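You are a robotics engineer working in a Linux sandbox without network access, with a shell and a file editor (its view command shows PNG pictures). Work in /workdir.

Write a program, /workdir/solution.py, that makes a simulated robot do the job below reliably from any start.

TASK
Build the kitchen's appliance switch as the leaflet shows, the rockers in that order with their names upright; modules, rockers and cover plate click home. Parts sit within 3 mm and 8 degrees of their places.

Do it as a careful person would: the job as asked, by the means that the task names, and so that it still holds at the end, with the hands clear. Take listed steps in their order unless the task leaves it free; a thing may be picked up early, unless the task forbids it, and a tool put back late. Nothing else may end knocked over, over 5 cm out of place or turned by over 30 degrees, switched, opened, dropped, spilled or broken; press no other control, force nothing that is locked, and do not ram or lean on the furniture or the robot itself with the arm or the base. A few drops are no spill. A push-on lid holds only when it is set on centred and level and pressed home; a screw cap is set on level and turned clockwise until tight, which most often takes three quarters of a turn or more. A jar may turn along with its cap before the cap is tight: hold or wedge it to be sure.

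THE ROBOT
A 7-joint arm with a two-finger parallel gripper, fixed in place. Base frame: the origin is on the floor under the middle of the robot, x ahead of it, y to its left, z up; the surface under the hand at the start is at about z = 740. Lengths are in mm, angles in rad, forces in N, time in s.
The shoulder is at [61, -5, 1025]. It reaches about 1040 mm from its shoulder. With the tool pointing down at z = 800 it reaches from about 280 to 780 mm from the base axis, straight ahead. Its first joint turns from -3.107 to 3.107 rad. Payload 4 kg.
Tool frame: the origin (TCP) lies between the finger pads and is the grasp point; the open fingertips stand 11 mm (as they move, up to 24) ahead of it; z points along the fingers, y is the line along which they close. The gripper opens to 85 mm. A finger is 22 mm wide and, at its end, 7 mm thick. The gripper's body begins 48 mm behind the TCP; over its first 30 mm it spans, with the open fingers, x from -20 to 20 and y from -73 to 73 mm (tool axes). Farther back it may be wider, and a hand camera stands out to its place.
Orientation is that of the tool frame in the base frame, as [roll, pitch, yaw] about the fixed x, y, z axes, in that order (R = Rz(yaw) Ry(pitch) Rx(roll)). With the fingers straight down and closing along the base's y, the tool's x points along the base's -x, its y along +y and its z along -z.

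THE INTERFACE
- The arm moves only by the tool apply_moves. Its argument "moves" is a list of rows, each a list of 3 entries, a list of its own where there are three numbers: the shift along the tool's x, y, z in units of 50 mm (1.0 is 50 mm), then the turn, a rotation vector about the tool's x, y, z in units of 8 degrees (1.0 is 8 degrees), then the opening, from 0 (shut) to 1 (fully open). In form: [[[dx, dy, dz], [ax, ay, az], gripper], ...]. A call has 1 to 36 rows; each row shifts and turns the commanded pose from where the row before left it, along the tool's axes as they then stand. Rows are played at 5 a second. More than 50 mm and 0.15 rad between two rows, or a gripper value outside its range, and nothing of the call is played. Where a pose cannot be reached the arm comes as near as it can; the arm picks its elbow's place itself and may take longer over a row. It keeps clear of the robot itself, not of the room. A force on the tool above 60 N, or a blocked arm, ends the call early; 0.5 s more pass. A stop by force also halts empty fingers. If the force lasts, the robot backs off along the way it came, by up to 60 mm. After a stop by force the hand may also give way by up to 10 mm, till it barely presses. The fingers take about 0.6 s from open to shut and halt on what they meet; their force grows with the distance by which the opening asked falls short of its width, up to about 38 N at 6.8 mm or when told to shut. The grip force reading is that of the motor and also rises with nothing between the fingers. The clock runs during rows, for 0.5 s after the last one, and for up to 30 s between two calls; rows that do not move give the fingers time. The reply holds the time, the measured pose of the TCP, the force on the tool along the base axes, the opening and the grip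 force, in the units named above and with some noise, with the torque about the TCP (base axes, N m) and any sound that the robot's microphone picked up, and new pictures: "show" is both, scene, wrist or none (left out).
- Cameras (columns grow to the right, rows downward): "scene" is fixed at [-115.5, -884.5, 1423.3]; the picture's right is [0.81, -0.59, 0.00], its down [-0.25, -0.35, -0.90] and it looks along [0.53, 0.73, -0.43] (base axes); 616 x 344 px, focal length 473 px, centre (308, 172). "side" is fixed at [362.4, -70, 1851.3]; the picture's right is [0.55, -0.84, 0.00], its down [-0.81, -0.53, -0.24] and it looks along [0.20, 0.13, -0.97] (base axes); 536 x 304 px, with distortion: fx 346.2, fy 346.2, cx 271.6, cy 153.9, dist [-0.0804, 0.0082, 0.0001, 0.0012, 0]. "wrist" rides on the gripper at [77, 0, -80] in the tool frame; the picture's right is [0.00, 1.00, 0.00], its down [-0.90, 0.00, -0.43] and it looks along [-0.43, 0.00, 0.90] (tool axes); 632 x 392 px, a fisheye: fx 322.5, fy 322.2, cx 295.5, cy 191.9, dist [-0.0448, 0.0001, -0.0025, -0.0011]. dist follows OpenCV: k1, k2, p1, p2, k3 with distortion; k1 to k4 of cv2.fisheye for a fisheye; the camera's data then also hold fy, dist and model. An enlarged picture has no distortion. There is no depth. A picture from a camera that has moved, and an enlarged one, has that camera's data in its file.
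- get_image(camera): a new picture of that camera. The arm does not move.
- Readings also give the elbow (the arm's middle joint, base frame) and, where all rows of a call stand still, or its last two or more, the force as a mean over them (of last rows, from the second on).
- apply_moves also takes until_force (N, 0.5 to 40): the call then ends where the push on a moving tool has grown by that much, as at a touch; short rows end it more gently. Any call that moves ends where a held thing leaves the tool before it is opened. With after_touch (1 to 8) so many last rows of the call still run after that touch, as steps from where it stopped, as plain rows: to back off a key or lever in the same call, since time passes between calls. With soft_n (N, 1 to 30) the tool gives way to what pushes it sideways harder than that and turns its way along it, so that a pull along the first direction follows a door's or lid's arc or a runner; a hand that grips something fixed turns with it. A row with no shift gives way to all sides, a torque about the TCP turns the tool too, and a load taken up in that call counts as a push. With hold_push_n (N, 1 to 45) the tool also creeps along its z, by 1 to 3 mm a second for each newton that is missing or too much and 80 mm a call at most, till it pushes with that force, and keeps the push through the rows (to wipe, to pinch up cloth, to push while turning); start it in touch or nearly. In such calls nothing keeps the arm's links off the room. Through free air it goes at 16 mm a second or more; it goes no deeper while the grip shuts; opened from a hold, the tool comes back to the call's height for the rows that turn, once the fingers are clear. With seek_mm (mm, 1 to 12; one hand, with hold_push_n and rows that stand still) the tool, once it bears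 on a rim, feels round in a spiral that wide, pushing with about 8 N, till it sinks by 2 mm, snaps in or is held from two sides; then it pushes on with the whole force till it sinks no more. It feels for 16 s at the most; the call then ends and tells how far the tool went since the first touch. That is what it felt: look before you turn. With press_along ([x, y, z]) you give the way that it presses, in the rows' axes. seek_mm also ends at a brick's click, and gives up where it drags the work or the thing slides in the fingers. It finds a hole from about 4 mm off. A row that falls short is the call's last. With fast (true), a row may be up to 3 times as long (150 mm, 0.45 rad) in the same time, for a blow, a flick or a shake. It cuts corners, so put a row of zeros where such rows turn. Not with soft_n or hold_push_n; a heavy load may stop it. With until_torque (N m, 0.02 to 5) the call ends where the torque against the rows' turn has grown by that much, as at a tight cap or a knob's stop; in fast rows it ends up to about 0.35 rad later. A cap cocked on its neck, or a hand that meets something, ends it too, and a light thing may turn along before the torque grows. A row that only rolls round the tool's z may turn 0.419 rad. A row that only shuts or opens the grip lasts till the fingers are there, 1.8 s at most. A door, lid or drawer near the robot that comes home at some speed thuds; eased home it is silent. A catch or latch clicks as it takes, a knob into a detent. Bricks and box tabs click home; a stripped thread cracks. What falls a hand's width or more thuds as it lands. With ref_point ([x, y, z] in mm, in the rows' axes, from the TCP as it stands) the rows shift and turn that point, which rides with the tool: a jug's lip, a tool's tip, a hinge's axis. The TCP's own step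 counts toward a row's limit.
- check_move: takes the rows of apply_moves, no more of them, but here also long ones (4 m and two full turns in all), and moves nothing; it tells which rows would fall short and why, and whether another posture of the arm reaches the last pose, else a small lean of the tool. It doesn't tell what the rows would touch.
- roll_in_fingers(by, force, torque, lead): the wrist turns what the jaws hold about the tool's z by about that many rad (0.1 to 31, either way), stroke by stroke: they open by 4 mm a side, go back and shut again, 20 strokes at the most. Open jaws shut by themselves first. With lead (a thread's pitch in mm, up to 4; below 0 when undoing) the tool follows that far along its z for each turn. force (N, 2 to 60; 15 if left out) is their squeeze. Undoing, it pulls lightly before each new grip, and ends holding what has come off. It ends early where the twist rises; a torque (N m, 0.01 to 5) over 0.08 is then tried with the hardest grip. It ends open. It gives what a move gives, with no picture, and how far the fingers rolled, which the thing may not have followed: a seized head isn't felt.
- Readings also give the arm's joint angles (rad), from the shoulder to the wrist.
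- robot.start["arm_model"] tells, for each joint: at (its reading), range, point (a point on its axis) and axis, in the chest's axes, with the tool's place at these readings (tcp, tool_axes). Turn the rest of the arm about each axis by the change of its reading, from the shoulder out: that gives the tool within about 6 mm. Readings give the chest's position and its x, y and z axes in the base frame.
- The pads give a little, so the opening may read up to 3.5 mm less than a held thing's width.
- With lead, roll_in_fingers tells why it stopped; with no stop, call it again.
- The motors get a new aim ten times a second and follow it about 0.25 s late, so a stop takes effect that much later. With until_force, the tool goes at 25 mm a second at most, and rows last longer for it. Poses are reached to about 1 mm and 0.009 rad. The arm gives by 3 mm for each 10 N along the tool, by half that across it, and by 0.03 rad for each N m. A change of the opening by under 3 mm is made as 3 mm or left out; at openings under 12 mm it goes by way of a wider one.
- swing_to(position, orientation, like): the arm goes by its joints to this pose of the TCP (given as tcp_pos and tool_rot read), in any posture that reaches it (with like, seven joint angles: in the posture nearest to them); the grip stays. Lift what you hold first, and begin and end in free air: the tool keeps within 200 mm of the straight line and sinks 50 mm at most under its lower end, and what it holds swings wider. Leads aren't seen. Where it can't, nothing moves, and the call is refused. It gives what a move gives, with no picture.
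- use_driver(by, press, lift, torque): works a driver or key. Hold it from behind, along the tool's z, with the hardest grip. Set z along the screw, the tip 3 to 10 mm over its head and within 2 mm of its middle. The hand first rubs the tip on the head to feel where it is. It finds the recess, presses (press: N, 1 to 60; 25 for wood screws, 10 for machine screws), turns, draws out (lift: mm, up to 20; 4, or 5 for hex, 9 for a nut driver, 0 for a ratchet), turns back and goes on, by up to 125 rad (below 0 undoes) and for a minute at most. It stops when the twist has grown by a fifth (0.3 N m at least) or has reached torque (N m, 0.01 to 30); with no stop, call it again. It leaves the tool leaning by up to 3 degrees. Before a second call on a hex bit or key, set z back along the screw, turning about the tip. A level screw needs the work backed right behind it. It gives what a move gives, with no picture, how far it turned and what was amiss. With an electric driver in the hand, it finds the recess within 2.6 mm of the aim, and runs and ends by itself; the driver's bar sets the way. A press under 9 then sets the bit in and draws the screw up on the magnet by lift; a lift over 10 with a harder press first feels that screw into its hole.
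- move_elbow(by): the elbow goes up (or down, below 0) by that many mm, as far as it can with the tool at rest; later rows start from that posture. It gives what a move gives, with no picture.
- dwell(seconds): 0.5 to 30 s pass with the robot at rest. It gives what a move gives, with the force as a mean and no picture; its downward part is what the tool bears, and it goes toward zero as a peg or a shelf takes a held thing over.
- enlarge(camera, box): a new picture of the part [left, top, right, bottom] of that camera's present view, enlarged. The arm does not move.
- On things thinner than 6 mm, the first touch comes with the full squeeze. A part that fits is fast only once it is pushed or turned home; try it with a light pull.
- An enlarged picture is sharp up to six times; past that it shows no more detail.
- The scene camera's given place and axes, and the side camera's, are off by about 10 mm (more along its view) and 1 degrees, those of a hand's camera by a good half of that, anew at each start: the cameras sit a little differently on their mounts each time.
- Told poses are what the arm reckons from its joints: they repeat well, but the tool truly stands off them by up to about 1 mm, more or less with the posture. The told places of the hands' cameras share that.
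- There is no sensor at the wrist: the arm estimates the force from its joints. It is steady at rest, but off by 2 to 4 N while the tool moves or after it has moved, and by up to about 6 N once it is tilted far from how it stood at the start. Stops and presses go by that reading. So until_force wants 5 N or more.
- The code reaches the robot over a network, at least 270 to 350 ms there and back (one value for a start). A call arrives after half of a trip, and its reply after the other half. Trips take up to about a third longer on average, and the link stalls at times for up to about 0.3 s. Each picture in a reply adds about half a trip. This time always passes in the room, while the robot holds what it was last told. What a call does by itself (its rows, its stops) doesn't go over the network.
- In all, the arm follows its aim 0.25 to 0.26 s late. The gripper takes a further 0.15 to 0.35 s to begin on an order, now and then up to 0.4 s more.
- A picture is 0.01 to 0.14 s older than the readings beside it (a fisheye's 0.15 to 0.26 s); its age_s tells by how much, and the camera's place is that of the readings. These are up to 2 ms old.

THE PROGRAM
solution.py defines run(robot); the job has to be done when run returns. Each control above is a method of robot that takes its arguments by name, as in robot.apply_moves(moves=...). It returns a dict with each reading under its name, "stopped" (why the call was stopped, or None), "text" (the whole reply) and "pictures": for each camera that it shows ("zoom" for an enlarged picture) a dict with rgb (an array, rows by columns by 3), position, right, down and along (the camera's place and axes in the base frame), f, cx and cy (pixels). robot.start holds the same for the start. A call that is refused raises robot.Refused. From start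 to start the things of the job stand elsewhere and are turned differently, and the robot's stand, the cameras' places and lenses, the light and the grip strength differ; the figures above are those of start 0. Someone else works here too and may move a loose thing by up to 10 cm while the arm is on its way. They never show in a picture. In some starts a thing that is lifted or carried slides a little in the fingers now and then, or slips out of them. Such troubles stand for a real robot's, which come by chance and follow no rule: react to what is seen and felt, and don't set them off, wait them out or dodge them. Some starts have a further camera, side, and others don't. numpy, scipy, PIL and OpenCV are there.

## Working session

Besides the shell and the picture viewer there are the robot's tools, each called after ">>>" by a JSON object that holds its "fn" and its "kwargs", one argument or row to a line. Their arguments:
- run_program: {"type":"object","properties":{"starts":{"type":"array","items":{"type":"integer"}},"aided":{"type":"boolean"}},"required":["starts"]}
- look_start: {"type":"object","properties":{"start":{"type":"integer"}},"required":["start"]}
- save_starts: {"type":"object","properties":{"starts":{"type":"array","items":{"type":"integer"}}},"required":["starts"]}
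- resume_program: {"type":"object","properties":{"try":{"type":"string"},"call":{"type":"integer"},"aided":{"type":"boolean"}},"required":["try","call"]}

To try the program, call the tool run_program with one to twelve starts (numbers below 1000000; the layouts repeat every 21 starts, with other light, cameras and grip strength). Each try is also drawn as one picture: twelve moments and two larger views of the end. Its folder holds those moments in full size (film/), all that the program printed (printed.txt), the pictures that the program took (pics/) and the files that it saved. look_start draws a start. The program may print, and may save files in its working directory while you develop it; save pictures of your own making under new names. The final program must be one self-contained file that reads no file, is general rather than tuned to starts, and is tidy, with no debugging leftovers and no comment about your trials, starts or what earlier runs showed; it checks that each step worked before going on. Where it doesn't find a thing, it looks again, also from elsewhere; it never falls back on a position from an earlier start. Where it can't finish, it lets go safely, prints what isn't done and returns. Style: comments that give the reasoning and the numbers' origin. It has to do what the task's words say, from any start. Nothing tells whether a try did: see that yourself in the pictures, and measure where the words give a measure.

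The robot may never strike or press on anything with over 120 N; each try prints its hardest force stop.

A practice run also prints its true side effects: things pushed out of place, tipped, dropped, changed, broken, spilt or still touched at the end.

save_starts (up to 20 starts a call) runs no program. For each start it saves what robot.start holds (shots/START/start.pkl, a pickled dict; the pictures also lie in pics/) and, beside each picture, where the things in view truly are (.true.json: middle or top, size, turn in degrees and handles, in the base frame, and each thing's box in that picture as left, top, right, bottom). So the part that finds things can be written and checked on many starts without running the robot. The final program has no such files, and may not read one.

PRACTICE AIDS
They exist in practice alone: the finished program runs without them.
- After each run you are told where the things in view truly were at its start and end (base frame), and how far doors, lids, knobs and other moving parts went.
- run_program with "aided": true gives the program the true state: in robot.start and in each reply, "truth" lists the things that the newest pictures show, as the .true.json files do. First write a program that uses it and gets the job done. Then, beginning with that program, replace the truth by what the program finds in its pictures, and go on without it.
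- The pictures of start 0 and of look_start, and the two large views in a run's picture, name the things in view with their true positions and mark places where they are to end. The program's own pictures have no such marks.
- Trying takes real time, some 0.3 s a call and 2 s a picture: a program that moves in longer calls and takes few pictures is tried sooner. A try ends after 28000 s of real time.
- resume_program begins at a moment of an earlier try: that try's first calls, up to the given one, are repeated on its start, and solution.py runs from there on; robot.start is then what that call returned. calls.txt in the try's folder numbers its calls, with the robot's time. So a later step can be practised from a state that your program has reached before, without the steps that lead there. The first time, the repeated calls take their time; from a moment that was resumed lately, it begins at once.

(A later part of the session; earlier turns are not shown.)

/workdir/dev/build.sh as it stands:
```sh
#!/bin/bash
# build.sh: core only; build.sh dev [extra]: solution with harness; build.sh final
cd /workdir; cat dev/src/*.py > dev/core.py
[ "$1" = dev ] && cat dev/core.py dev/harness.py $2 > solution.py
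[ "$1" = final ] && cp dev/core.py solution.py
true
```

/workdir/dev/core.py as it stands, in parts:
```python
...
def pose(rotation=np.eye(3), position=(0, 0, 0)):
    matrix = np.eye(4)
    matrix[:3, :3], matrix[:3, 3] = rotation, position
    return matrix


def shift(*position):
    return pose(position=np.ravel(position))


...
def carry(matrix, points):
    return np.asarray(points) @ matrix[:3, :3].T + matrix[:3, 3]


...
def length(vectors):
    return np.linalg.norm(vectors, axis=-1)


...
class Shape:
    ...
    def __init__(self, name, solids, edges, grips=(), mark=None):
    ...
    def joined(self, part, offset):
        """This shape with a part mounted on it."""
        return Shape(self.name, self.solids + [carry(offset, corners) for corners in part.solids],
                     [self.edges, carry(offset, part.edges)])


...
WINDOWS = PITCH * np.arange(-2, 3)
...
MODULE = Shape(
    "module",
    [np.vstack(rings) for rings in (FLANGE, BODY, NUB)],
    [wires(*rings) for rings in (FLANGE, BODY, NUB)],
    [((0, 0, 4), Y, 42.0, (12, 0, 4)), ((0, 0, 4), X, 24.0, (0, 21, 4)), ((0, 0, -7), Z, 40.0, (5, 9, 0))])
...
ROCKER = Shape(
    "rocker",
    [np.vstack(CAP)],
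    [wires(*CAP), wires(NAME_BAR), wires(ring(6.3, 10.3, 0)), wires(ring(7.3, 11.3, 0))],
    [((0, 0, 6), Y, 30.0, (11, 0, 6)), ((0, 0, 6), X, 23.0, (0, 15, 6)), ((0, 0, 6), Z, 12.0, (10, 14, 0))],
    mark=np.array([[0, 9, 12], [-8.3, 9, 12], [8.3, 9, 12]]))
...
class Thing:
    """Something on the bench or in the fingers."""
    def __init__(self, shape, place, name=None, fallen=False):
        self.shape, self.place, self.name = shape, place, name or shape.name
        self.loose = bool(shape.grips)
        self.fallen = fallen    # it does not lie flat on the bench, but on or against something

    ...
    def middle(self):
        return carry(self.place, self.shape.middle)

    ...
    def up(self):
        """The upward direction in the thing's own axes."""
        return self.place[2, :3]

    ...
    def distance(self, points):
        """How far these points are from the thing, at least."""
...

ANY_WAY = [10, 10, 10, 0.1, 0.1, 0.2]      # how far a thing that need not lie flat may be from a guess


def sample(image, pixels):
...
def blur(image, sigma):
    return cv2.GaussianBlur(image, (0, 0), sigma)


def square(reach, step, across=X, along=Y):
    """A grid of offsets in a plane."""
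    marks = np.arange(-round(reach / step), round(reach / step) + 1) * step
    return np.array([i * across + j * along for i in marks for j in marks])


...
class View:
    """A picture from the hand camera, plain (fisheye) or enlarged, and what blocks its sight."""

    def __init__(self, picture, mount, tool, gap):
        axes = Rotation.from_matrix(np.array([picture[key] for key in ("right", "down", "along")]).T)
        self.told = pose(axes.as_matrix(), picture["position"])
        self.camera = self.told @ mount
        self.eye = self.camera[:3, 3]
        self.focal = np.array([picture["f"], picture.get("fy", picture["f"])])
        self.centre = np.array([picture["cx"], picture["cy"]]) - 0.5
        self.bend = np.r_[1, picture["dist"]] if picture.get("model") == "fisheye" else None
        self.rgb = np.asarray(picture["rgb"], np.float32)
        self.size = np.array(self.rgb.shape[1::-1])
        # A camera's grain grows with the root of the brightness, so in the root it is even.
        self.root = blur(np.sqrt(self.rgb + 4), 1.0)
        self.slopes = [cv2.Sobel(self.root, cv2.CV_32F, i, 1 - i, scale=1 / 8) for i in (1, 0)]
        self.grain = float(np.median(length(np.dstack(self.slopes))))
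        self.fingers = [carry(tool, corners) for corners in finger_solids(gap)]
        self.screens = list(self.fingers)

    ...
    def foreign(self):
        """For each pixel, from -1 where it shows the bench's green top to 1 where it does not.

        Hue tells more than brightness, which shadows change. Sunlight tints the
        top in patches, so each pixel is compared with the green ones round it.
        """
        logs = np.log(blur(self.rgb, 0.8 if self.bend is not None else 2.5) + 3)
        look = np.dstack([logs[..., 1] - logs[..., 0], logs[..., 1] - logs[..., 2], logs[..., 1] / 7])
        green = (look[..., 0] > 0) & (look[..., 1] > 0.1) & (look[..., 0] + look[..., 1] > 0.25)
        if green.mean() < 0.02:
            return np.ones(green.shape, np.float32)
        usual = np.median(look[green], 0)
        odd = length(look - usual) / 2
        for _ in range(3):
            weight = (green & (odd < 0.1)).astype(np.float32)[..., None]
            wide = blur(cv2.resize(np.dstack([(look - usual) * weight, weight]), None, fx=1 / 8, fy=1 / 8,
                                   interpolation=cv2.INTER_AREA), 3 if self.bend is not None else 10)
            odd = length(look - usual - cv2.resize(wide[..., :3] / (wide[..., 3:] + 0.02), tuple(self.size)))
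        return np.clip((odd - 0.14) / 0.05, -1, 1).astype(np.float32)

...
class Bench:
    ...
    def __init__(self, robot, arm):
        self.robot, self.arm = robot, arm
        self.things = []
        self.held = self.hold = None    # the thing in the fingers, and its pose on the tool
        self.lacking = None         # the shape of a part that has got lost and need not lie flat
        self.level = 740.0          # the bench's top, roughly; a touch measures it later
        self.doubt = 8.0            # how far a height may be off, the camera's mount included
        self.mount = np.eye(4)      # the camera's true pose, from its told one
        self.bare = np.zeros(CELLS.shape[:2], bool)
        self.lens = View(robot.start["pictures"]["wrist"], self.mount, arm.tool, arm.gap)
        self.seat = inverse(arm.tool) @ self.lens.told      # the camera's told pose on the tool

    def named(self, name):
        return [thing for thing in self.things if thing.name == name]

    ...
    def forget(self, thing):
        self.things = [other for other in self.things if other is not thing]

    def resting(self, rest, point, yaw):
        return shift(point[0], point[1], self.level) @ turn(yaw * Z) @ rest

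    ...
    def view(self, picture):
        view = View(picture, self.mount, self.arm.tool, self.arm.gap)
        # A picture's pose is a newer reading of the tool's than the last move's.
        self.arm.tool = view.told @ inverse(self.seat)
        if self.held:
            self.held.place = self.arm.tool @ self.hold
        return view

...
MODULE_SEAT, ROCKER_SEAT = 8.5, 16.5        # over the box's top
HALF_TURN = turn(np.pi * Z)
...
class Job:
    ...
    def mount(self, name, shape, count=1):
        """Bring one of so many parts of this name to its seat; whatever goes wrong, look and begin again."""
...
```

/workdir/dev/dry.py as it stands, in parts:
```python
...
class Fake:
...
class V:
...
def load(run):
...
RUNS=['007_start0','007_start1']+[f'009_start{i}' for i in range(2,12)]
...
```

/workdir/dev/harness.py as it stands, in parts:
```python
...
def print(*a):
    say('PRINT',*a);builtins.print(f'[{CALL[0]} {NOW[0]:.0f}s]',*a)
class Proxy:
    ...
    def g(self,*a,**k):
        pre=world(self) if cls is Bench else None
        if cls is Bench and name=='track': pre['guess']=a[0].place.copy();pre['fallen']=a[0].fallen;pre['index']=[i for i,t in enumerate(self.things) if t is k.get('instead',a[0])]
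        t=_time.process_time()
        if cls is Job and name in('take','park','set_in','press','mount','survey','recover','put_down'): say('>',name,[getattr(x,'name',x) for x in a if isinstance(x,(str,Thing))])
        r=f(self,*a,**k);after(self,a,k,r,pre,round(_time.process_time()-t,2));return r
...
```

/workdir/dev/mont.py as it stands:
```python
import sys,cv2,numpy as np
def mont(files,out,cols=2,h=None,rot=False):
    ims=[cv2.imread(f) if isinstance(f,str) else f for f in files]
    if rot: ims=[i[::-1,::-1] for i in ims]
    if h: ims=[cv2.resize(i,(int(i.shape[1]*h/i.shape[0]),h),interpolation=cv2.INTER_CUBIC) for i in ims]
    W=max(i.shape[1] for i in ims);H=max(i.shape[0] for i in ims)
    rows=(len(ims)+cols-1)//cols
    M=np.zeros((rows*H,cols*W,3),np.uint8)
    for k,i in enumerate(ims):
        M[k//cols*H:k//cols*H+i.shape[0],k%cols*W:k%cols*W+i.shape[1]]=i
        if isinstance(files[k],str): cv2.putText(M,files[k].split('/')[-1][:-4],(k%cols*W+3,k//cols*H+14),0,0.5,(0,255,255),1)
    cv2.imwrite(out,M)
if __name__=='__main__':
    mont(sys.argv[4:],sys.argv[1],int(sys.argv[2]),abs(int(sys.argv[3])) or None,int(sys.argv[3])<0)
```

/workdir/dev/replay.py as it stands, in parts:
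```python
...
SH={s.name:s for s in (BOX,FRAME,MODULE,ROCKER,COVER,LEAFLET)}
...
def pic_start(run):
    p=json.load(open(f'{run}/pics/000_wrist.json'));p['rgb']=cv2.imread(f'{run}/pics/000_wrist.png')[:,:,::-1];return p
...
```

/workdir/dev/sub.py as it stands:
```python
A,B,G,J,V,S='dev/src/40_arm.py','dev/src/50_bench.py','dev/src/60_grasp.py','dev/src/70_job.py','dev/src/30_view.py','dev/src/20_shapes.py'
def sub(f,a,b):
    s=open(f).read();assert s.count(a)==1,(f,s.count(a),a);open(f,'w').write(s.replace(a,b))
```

```bash
cd /workdir && cat > /tmp/e.py <<'E'
import sys;sys.path.insert(0,'dev')
from sub import *
sub(V,'''ANY_WAY = [10, 10, 10, 0.1, 0.1, 0.2]      # how far a thing that need not lie flat may be from a guess
''','''ANY_WAY = [10, 10, 10, 0.1, 0.1, 0.2]      # how far a thing that need not lie flat may be from a guess
TOP_TINTS = np.array([0.10, 0.23])          # of the bench's green top, in white light
''')
sub(V,'''def square(reach''','''def tints(rgb):
    """How far green outweighs red, and how far blue; as logarithms, which shadows do not change."""
    logs = np.log(rgb + 3)
    return logs[..., 1:2] - logs[..., ::2]


def white_balance(picture):
    """The gains that take the light's colour cast out, judged by the bench's top in this picture.

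    Warm or cool light moves the two tints against each other, as 1.6 to 1.
    Summed in that ratio they give about 0.45 for the top and 0 for grey, in any light.
    """
    rgb = blur(np.float32(picture["rgb"]), 2)
    found = tints(rgb[(rgb.min(-1) > 30) & (rgb.max(-1) < 250)])
    green = found[found @ [1, 1.6] > 0.3]
    red, blue = np.exp(np.median(green, 0) - TOP_TINTS) if len(green) > rgb[..., 0].size / 50 else (1, 1)
    return np.float32([red, 1, blue])


def square(reach''')
sub(V,"def __init__(self, picture, mount, tool, gap):","def __init__(self, picture, gains, mount, tool, gap):")
sub(V,'''self.rgb = np.asarray(picture["rgb"], np.float32)''','''self.rgb = np.float32(picture["rgb"]) * gains''')
sub(V,'''        logs = np.log(blur(self.rgb, 0.8 if self.bend is not None else 2.5) + 3)
        look = np.dstack([logs[..., 1] - logs[..., 0], logs[..., 1] - logs[..., 2], logs[..., 1] / 7])
''','''        rgb = blur(self.rgb, 0.8 if self.bend is not None else 2.5)
        look = np.dstack([tints(rgb), np.log(rgb[..., 1] + 3) / 7])
''')
sub(B,'''        self.lens = View(robot.start["pictures"]["wrist"], self.mount, arm.tool, arm.gap)
''','''        first = robot.start["pictures"]["wrist"]
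        self.gains = white_balance(first)
        self.lens = View(first, self.gains, self.mount, arm.tool, arm.gap)
''')
sub(B,"view = View(picture, self.mount,","view = View(picture, self.gains, self.mount,")
E
python /tmp/e.py && dev/build.sh dev && grep -ln "View(" dev/*.py | tr '\n' ' '; cat > dev/t_white.py <<'E'
import pickle,sys,glob;sys.path.insert(0,'dev')
from core import *
from mont import mont
rows=[];ims={}
for n in sorted(int(d.split('/')[1]) for d in glob.glob('shots/*')):
    st=pickle.load(open(f'shots/{n}/start.pkl','rb'));tool=pose(Rotation.from_euler('xyz',st['tool_rot']).as_matrix(),st['tcp_pos'])
    p=st['pictures']['wrist'];g=white_balance(p);v=View(p,g,np.eye(4),tool,st['finger_gap'])
    top=v.foreign<-.9;t=np.median(tints(blur(v.rgb,2)[top]),0);G=v.rgb[...,1]
    sl=length(np.dstack(v.slopes));raw=np.sqrt(G+4)
    e=np.abs(cv2.Sobel(raw,-1,1,0));e2=np.abs(cv2.Sobel(blur(raw,2),-1,1,0))
    rows.append((n,g[0],g[2],*t,top.mean(),np.median(G[top]),v.grain,np.percentile(e,99.7)/np.percentile(e2,99.7),(p['rgb'].max(-1)>253).mean(),p['f']))
R=np.array(rows);np.set_printoptions(precision=2,suppress=True,linewidth=150)
for i,name in enumerate('n gr gb t0 t1 share bright grain sharp sat f'.split()):
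    o=np.argsort(R[:,i])
    if i: print(name,[(int(R[k,0]),round(float(R[k,i]),3)) for k in o[:3]],round(np.median(R[:,i]),3),[(int(R[k,0]),round(float(R[k,i]),3)) for k in o[-3:]])
E
python dev/t_white.py
```

```text
dev/core.py dev/t_fall.py dev/t_fg.py dev/t_lean.py dev/t_sat.py dev/t_white.py dev/t_white2.py gr [(18, 0.748), (115, 0.862), (136, 0.903)] 0.981 [(132, 1.047), (109, 1.063), (116, 1.153)]
gb [(116, 0.897), (20, 0.931), (5, 0.948)] 1.01 [(115, 1.084), (133, 1.088), (18, 1.156)]
t0 [(18, 0.094), (115, 0.096), (136, 0.097)] 0.1 [(132, 0.102), (109, 0.102), (116, 0.104)]
t1 [(116, 0.227), (20, 0.228), (5, 0.228)] 0.23 [(23, 0.232), (104, 0.233), (18, 0.234)]
share [(106, 0.258), (23, 0.392), (128, 0.405)] 0.571 [(21, 0.663), (129, 0.668), (10, 0.67)]
bright [(103, 97.0), (104, 97.0), (3, 98.0)] 118.5 [(126, 152.0), (111, 154.0), (121, 157.0)]
grain [(117, 0.08), (114, 0.081), (3, 0.084)] 0.104 [(0, 0.126), (18, 0.128), (23, 0.133)]
sharp [(122, 1.675), (101, 1.69), (3, 1.695)] 1.977 [(0, 2.33), (107, 2.332), (23, 2.399)]
sat [(3, 0.0), (4, 0.0), (6, 0.0)] 0.0 [(111, 0.026), (130, 0.027), (18, 0.104)]
f [(0, 322.5), (1, 322.5), (2, 322.5)] 322.5 [(137, 322.5), (138, 322.5), (139, 322.5)]
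```

>>> {"fn": "save_starts", "kwargs": {
  "starts": [140,141,142,143,144,145,146,147,148,149,150,151,152,153,154,155,156,157,158,159]
}}

```text
shots/140: start.pkl, pics/000_scene.true.json, pics/000_wrist.true.json, pics/000_side.true.json
shots/141: start.pkl, pics/000_scene.true.json, pics/000_wrist.true.json, pics/000_side.true.json
shots/142: start.pkl, pics/000_scene.true.json, pics/000_wrist.true.json, pics/000_side.true.json
shots/143: start.pkl, pics/000_scene.true.json, pics/000_wrist.true.json, pics/000_side.true.json
shots/144: start.pkl, pics/000_scene.true.json, pics/000_wrist.true.json, pics/000_side.true.json
shots/145: start.pkl, pics/000_scene.true.json, pics/000_wrist.true.json, pics/000_side.true.json
shots/146: start.pkl, pics/000_scene.true.json, pics/000_wrist.true.json, pics/000_side.true.json
shots/147: start.pkl, pics/000_scene.true.json, pics/000_wrist.true.json, pics/000_side.true.json
shots/148: start.pkl, pics/000_scene.true.json, pics/000_wrist.true.json, pics/000_side.true.json
shots/149: start.pkl, pics/000_scene.true.json, pics/000_wrist.true.json, pics/000_side.true.json
shots/150: start.pkl, pics/000_scene.true.json, pics/000_wrist.true.json, pics/000_side.true.json
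shots/151: start.pkl, pics/000_scene.true.json, pics/000_wrist.true.json, pics/000_side.true.json
shots/152: start.pkl, pics/000_scene.true.json, pics/000_wrist.true.json, pics/000_side.true.json
shots/153: start.pkl, pics/000_scene.true.json, pics/000_wrist.true.json, pics/000_side.true.json
shots/154: start.pkl, pics/000_scene.true.json, pics/000_wrist.true.json, pics/000_side.true.json
shots/155: start.pkl, pics/000_scene.true.json, pics/000_wrist.true.json, pics/000_side.true.json
shots/156: start.pkl, pics/000_scene.true.json, pics/000_wrist.true.json, pics/000_side.true.json
shots/157: start.pkl, pics/000_scene.true.json, pics/000_wrist.true.json, pics/000_side.true.json
shots/158: start.pkl, pics/000_scene.true.json, pics/000_wrist.true.json, pics/000_side.true.json
shots/159: start.pkl, pics/000_scene.true.json, pics/000_wrist.true.json, pics/000_side.true.json
```

>>> {"fn": "save_starts", "kwargs": {
  "starts": [160,161,162,163,164,165,166,167,168,169,170,171,172,173,174,175,176,177,178,179]
}}

```text
shots/160: start.pkl, pics/000_scene.true.json, pics/000_wrist.true.json, pics/000_side.true.json
shots/161: start.pkl, pics/000_scene.true.json, pics/000_wrist.true.json, pics/000_side.true.json
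shots/162: start.pkl, pics/000_scene.true.json, pics/000_wrist.true.json, pics/000_side.true.json
shots/163: start.pkl, pics/000_scene.true.json, pics/000_wrist.true.json, pics/000_side.true.json
shots/164: start.pkl, pics/000_scene.true.json, pics/000_wrist.true.json, pics/000_side.true.json
shots/165: start.pkl, pics/000_scene.true.json, pics/000_wrist.true.json, pics/000_side.true.json
shots/166: start.pkl, pics/000_scene.true.json, pics/000_wrist.true.json, pics/000_side.true.json
shots/167: start.pkl, pics/000_scene.true.json, pics/000_wrist.true.json, pics/000_side.true.json
shots/168: start.pkl, pics/000_scene.true.json, pics/000_wrist.true.json, pics/000_side.true.json
shots/169: start.pkl, pics/000_scene.true.json, pics/000_wrist.true.json, pics/000_side.true.json
shots/170: start.pkl, pics/000_scene.true.json, pics/000_wrist.true.json, pics/000_side.true.json
shots/171: start.pkl, pics/000_scene.true.json, pics/000_wrist.true.json, pics/000_side.true.json
shots/172: start.pkl, pics/000_scene.true.json, pics/000_wrist.true.json, pics/000_side.true.json
shots/173: start.pkl, pics/000_scene.true.json, pics/000_wrist.true.json, pics/000_side.true.json
shots/174: start.pkl, pics/000_scene.true.json, pics/000_wrist.true.json, pics/000_side.true.json
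shots/175: start.pkl, pics/000_scene.true.json, pics/000_wrist.true.json, pics/000_side.true.json
shots/176: start.pkl, pics/000_scene.true.json, pics/000_wrist.true.json, pics/000_side.true.json
shots/177: start.pkl, pics/000_scene.true.json, pics/000_wrist.true.json, pics/000_side.true.json
shots/178: start.pkl, pics/000_scene.true.json, pics/000_wrist.true.json, pics/000_side.true.json
shots/179: start.pkl, pics/000_scene.true.json, pics/000_wrist.true.json, pics/000_side.true.json
```

>>> {"fn": "save_starts", "kwargs": {
  "starts": [180,181,182,183,184,185,186,187,188,189,190,191,192,193,194,195,196,197,198,199]
}}

```text
shots/180: start.pkl, pics/000_scene.true.json, pics/000_wrist.true.json, pics/000_side.true.json
shots/181: start.pkl, pics/000_scene.true.json, pics/000_wrist.true.json, pics/000_side.true.json
shots/182: start.pkl, pics/000_scene.true.json, pics/000_wrist.true.json, pics/000_side.true.json
shots/183: start.pkl, pics/000_scene.true.json, pics/000_wrist.true.json, pics/000_side.true.json
shots/184: start.pkl, pics/000_scene.true.json, pics/000_wrist.true.json, pics/000_side.true.json
shots/185: start.pkl, pics/000_scene.true.json, pics/000_wrist.true.json, pics/000_side.true.json
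shots/186: start.pkl, pics/000_scene.true.json, pics/000_wrist.true.json, pics/000_side.true.json
shots/187: start.pkl, pics/000_scene.true.json, pics/000_wrist.true.json, pics/000_side.true.json
shots/188: start.pkl, pics/000_scene.true.json, pics/000_wrist.true.json, pics/000_side.true.json
shots/189: start.pkl, pics/000_scene.true.json, pics/000_wrist.true.json, pics/000_side.true.json
shots/190: start.pkl, pics/000_scene.true.json, pics/000_wrist.true.json, pics/000_side.true.json
shots/191: start.pkl, pics/000_scene.true.json, pics/000_wrist.true.json, pics/000_side.true.json
shots/192: start.pkl, pics/000_scene.true.json, pics/000_wrist.true.json, pics/000_side.true.json
shots/193: start.pkl, pics/000_scene.true.json, pics/000_wrist.true.json, pics/000_side.true.json
shots/194: start.pkl, pics/000_scene.true.json, pics/000_wrist.true.json, pics/000_side.true.json
shots/195: start.pkl, pics/000_scene.true.json, pics/000_wrist.true.json, pics/000_side.true.json
shots/196: start.pkl, pics/000_scene.true.json, pics/000_wrist.true.json, pics/000_side.true.json
shots/197: start.pkl, pics/000_scene.true.json, pics/000_wrist.true.json, pics/000_side.true.json
shots/198: start.pkl, pics/000_scene.true.json, pics/000_wrist.true.json, pics/000_side.true.json
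shots/199: start.pkl, pics/000_scene.true.json, pics/000_wrist.true.json, pics/000_side.true.json
```

```bash
cd /workdir && python dev/t_white.py; python dev/mont.py dev/a.png 10 98 $(seq 140 199 | sed 's#.*#shots/&/pics/000_wrist.png#')
```

```text
gr [(18, 0.748), (115, 0.862), (190, 0.88)] 0.982 [(109, 1.063), (164, 1.069), (116, 1.153)]
gb [(116, 0.897), (141, 0.921), (20, 0.931)] 1.013 [(195, 1.112), (190, 1.137), (18, 1.156)]
t0 [(18, 0.094), (115, 0.096), (166, 0.097)] 0.1 [(109, 0.102), (179, 0.103), (116, 0.104)]
t1 [(116, 0.227), (141, 0.227), (161, 0.228)] 0.23 [(168, 0.233), (18, 0.234), (190, 0.234)]
share [(106, 0.258), (170, 0.327), (191, 0.341)] 0.566 [(21, 0.663), (129, 0.668), (10, 0.67)]
bright [(193, 93.0), (103, 97.0), (104, 97.0)] 121.0 [(195, 161.0), (171, 162.0), (176, 162.0)]
grain [(198, 0.074), (117, 0.08), (114, 0.081)] 0.104 [(144, 0.128), (169, 0.131), (23, 0.133)]
sharp [(185, 1.577), (141, 1.64), (159, 1.65)] 1.947 [(107, 2.332), (23, 2.399), (147, 2.466)]
sat [(3, 0.0), (4, 0.0), (6, 0.0)] 0.0 [(150, 0.034), (171, 0.045), (18, 0.104)]
f [(0, 322.5), (1, 322.5), (2, 322.5)] 322.5 [(197, 322.5), (198, 322.5), (199, 322.5)]
```

View /workdir/dev/a.png

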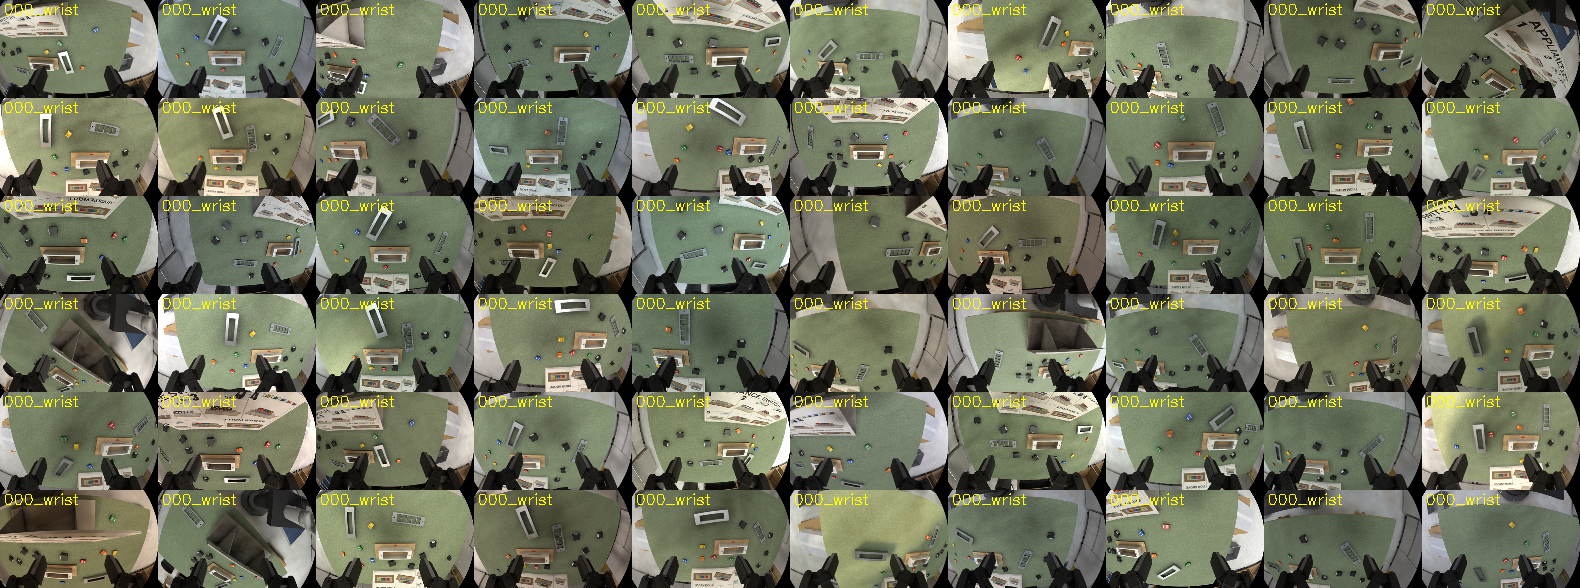

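```bash
cd /workdir && cat > dev/t_mask.py <<'E'
import pickle,sys,glob;sys.path.insert(0,'dev')
from core import *
from mont import mont
ims=[]
for n in sys.argv[1:]:
    st=pickle.load(open(f'shots/{n}/start.pkl','rb'));tool=pose(Rotation.from_euler('xyz',st['tool_rot']).as_matrix(),st['tcp_pos'])
    p=st['pictures']['wrist'];g=white_balance(p);v=View(p,g,np.eye(4),tool,st['finger_gap'])
    im=np.clip(v.rgb[:,:,::-1],0,255).astype(np.uint8).copy();cv2.putText(im,n,(5,30),0,1,(0,255,255),2)
    ims+=[im,np.repeat(((v.foreign+1)*127).astype(np.uint8)[...,None],3,2)]
    t=tints(blur(v.rgb,3))[v.foreign<0];print(n,g.round(2),np.percentile(t,[2,98],axis=0).T.round(2).tolist())
mont(ims,'dev/a.png',4,230)
E
python dev/t_mask.py 195 189 172 130 18 116 171 190
```

```text
195 [0.93 1.   1.11] [[0.08, 0.17], [0.11, 0.27]]
189 [0.95 1.   1.04] [[0.04, 0.11], [0.14, 0.27]]
172 [1.01 1.   1.01] [[0.05, 0.13], [0.13, 0.28]]
130 [0.96 1.   1.01] [[0.04, 0.12], [0.13, 0.29]]
18 [0.75 1.   1.16] [[0.01, 0.11], [0.13, 0.34]]
116 [1.15 1.   0.9 ] [[0.06, 0.11], [0.14, 0.24]]
171 [0.98 1.   0.99] [[0.05, 0.11], [0.14, 0.24]]
190 [0.88 1.   1.14] [[0.01, 0.11], [0.14, 0.32]]
```

View /workdir/dev/a.png

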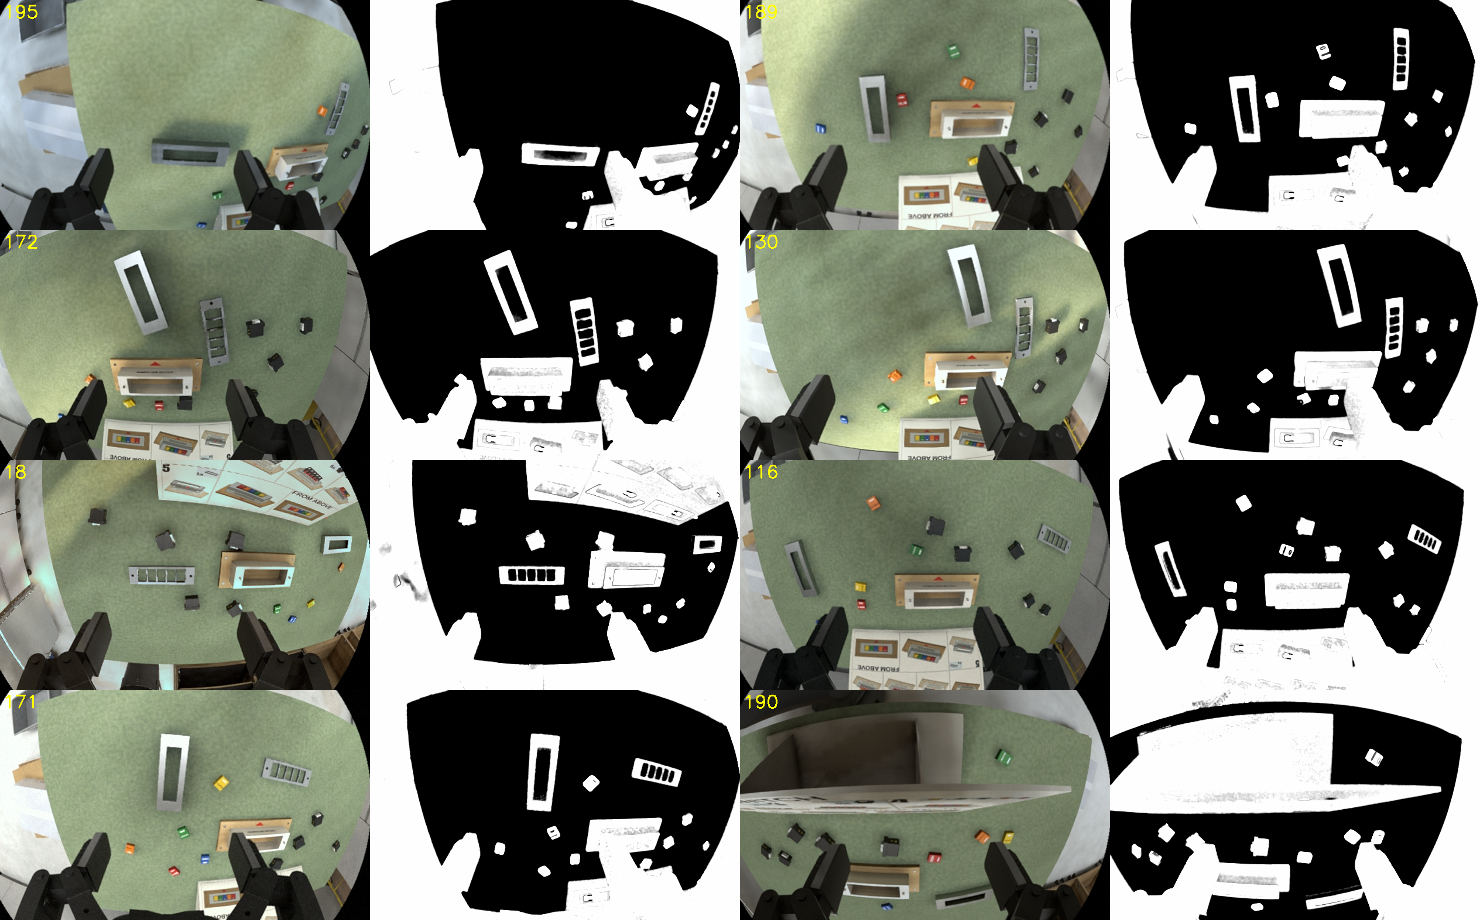

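```bash
cd /workdir && cat > /tmp/e.py <<'E'
import sys;sys.path.insert(0,'dev')
from sub import *
sub(V,"green = (look[..., 0] > 0) & (look[..., 1] > 0.1) & (look[..., 0] + look[..., 1] > 0.25)","green = (look[..., 0] > 0) & (look[..., 1] > 0.07) & (look[..., 0] + look[..., 1] > 0.22)")
E
python /tmp/e.py && dev/build.sh dev && cat > dev/worlds.py <<'E'
"""The start world of each layout, from logs -> dev/worlds.pkl"""
import pickle,sys,glob;sys.path.insert(0,'dev')
from dry import *
from replay import pic_start
W={}
for run in sorted(glob.glob('runs/01[0-9]_*')):
    n=int(run.split('start')[1])%21
    try: D=pickle.load(open(run+'/log.pkl','rb'))
    except Exception: continue
    ws=[e[3] for e in D['log'] if e[0]=='scan' and len(e[3]['things'])==14 and e[3]['held'] is None and not e[3].get('built')]
    if ws: W[n]=(dict(D['start'],pictures=dict(wrist=pic_start(run))),[(sh,name,shift(0,0,740-ws[0]['level'])@p) for sh,name,p,l in ws[0]['things']],D['bare'])
for a in RUNS:
    n=int(a.split('start')[1])
    if n not in W: st,th=load('runs/'+a);W[n]=(st,[(t.shape.name,t.name,t.place) for t in th],pickle.load(open(f'runs/{a}/log.pkl','rb'))['bare'])
pickle.dump(W,open('dev/worlds.pkl','wb'));print(sorted(W))
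E
python dev/worlds.py && cat > dev/mc.py <<'E'
"""Monte-Carlo of the planner: one part slips somewhere on its way. mc.py from to"""
import pickle,sys,time;sys.path.insert(0,'dev')
import core
from dry import *
W=pickle.load(open('dev/worlds.pkl','rb'))
STEPS=['frame']+['module']*5+[c+' rocker' for c in('red','orange','blue','green','yellow')]+['cover']
def case(seed):
    rng=np.random.default_rng(seed);n=sorted(W)[rng.integers(len(W))];st,th,bare=W[n];k=rng.integers(12)
    r=Fake(dict(st));j=Job(r);b=j.bench;b.things=[Thing(SH[s],p.copy(),name) for s,name,p in th];b.doubt=1;b.bare=bare;j.box=b.named('box')[0];j.anchor=j.box.place
    b.scan=lambda *a:None;b.track=lambda t,*a,**k:V(t);j.locate_box=lambda:None;core.label=lambda v,*a:v.t.name;j.survey=lambda *a:None;b.zoom=lambda *a:1;b.find_fallen=lambda *a:None
    seat=lambda i:np.eye(4) if i in(0,11) else shift(WINDOWS[(i-1)%5],0,MODULE_SEAT if i<6 else ROCKER_SEAT)
    pick=lambda name:min(b.named(name),key=lambda t:length(t.middle-j.box.middle))
    for i in range(k):
        t=pick(STEPS[i]);b.forget(t);j.box.shape=j.box.shape.joined(t.shape,seat(i))
    name=STEPS[k];part=pick(name);sh=part.shape;o=part.middle
    j.seats={name:[seat(k)]+[seat(k)@HALF_TURN]*(sh is not ROCKER)}
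    for other in b.named(name):
        if other is not part: other.name='other'
    while True:
        p=o+rng.uniform(0,.9)*(j.box.middle-o)+rng.normal(0,35,3)
        rest=sh.rests[0] if rng.random()<{MODULE:0,ROCKER:.4}.get(sh,.85) else sh.rests[rng.integers(len(sh.rests) if sh in(MODULE,ROCKER) else 2)]
        part.place=b.resting(rest,p,rng.uniform(0,7))
        if min(t.distance(carry(part.place,sh.points)).min() for t in b.things if t is not part)>1: break
    gap=min((t.distance(carry(part.place,sh.points)).min(),t.name) for t in b.things if t is not part)
    txt=f'{seed} L{n} {name} up{part.up.round().astype(int).tolist()} r{length(part.middle[:2]-j.chain.hub[:2]):.0f} {gap[1]}:{gap[0]:.0f}'
    take,let_go=j.take,j.let_go;ev=[]
    def t2(p,g): ev.append(p.name[:3]);r.width=g.width;take(p,g)
    def l2(h): r.width=None;let_go(h)
    j.take,j.let_go=t2,l2
    def pr(*a):
        ev.append('!'+a[0][14:])
        if len([e for e in ev if e[0]=='!'])>2 or 'be reached' in a[0]: raise KeyboardInterrupt
    core.print=pr
    return j,part,txt,ev
if __name__=='__main__':
  for seed in ([int(a) for a in sys.argv[2:]] if sys.argv[1]=='=' else range(int(sys.argv[1]),int(sys.argv[2]))):
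    j,part,txt,ev=case(seed);t=time.time()
    try: j.mount(part.name,part.shape);res='ok'
    except (Trouble,KeyboardInterrupt) as e: res='FAIL'
    print(res,txt,f'cpu{time.time()-t:.0f}',*ev,flush=True)
E
OMP_NUM_THREADS=1 nohup python dev/mc.py 0 400 > /tmp/mc0.txt 2>&1 &
sleep 45; cat /tmp/mc0.txt
```

```text
[0, 1, 2, 3, 4, 5, 6, 7, 8, 9, 10, 11, 12, 13, 14, 15, 16, 17, 19, 20]
ok 0 L17 orange rocker up[1, 0, 0] r704 cover:113 cpu3 ora ora ora ora
ok 1 L9 red rocker up[0, 0, 1] r640 box:32 cpu0 red
ok 2 L16 module up[0, 1, 0] r706 other:146 cpu1 mod mod mod
ok 3 L16 module up[1, 0, 0] r470 box:6 cpu2 mod mod mod
```

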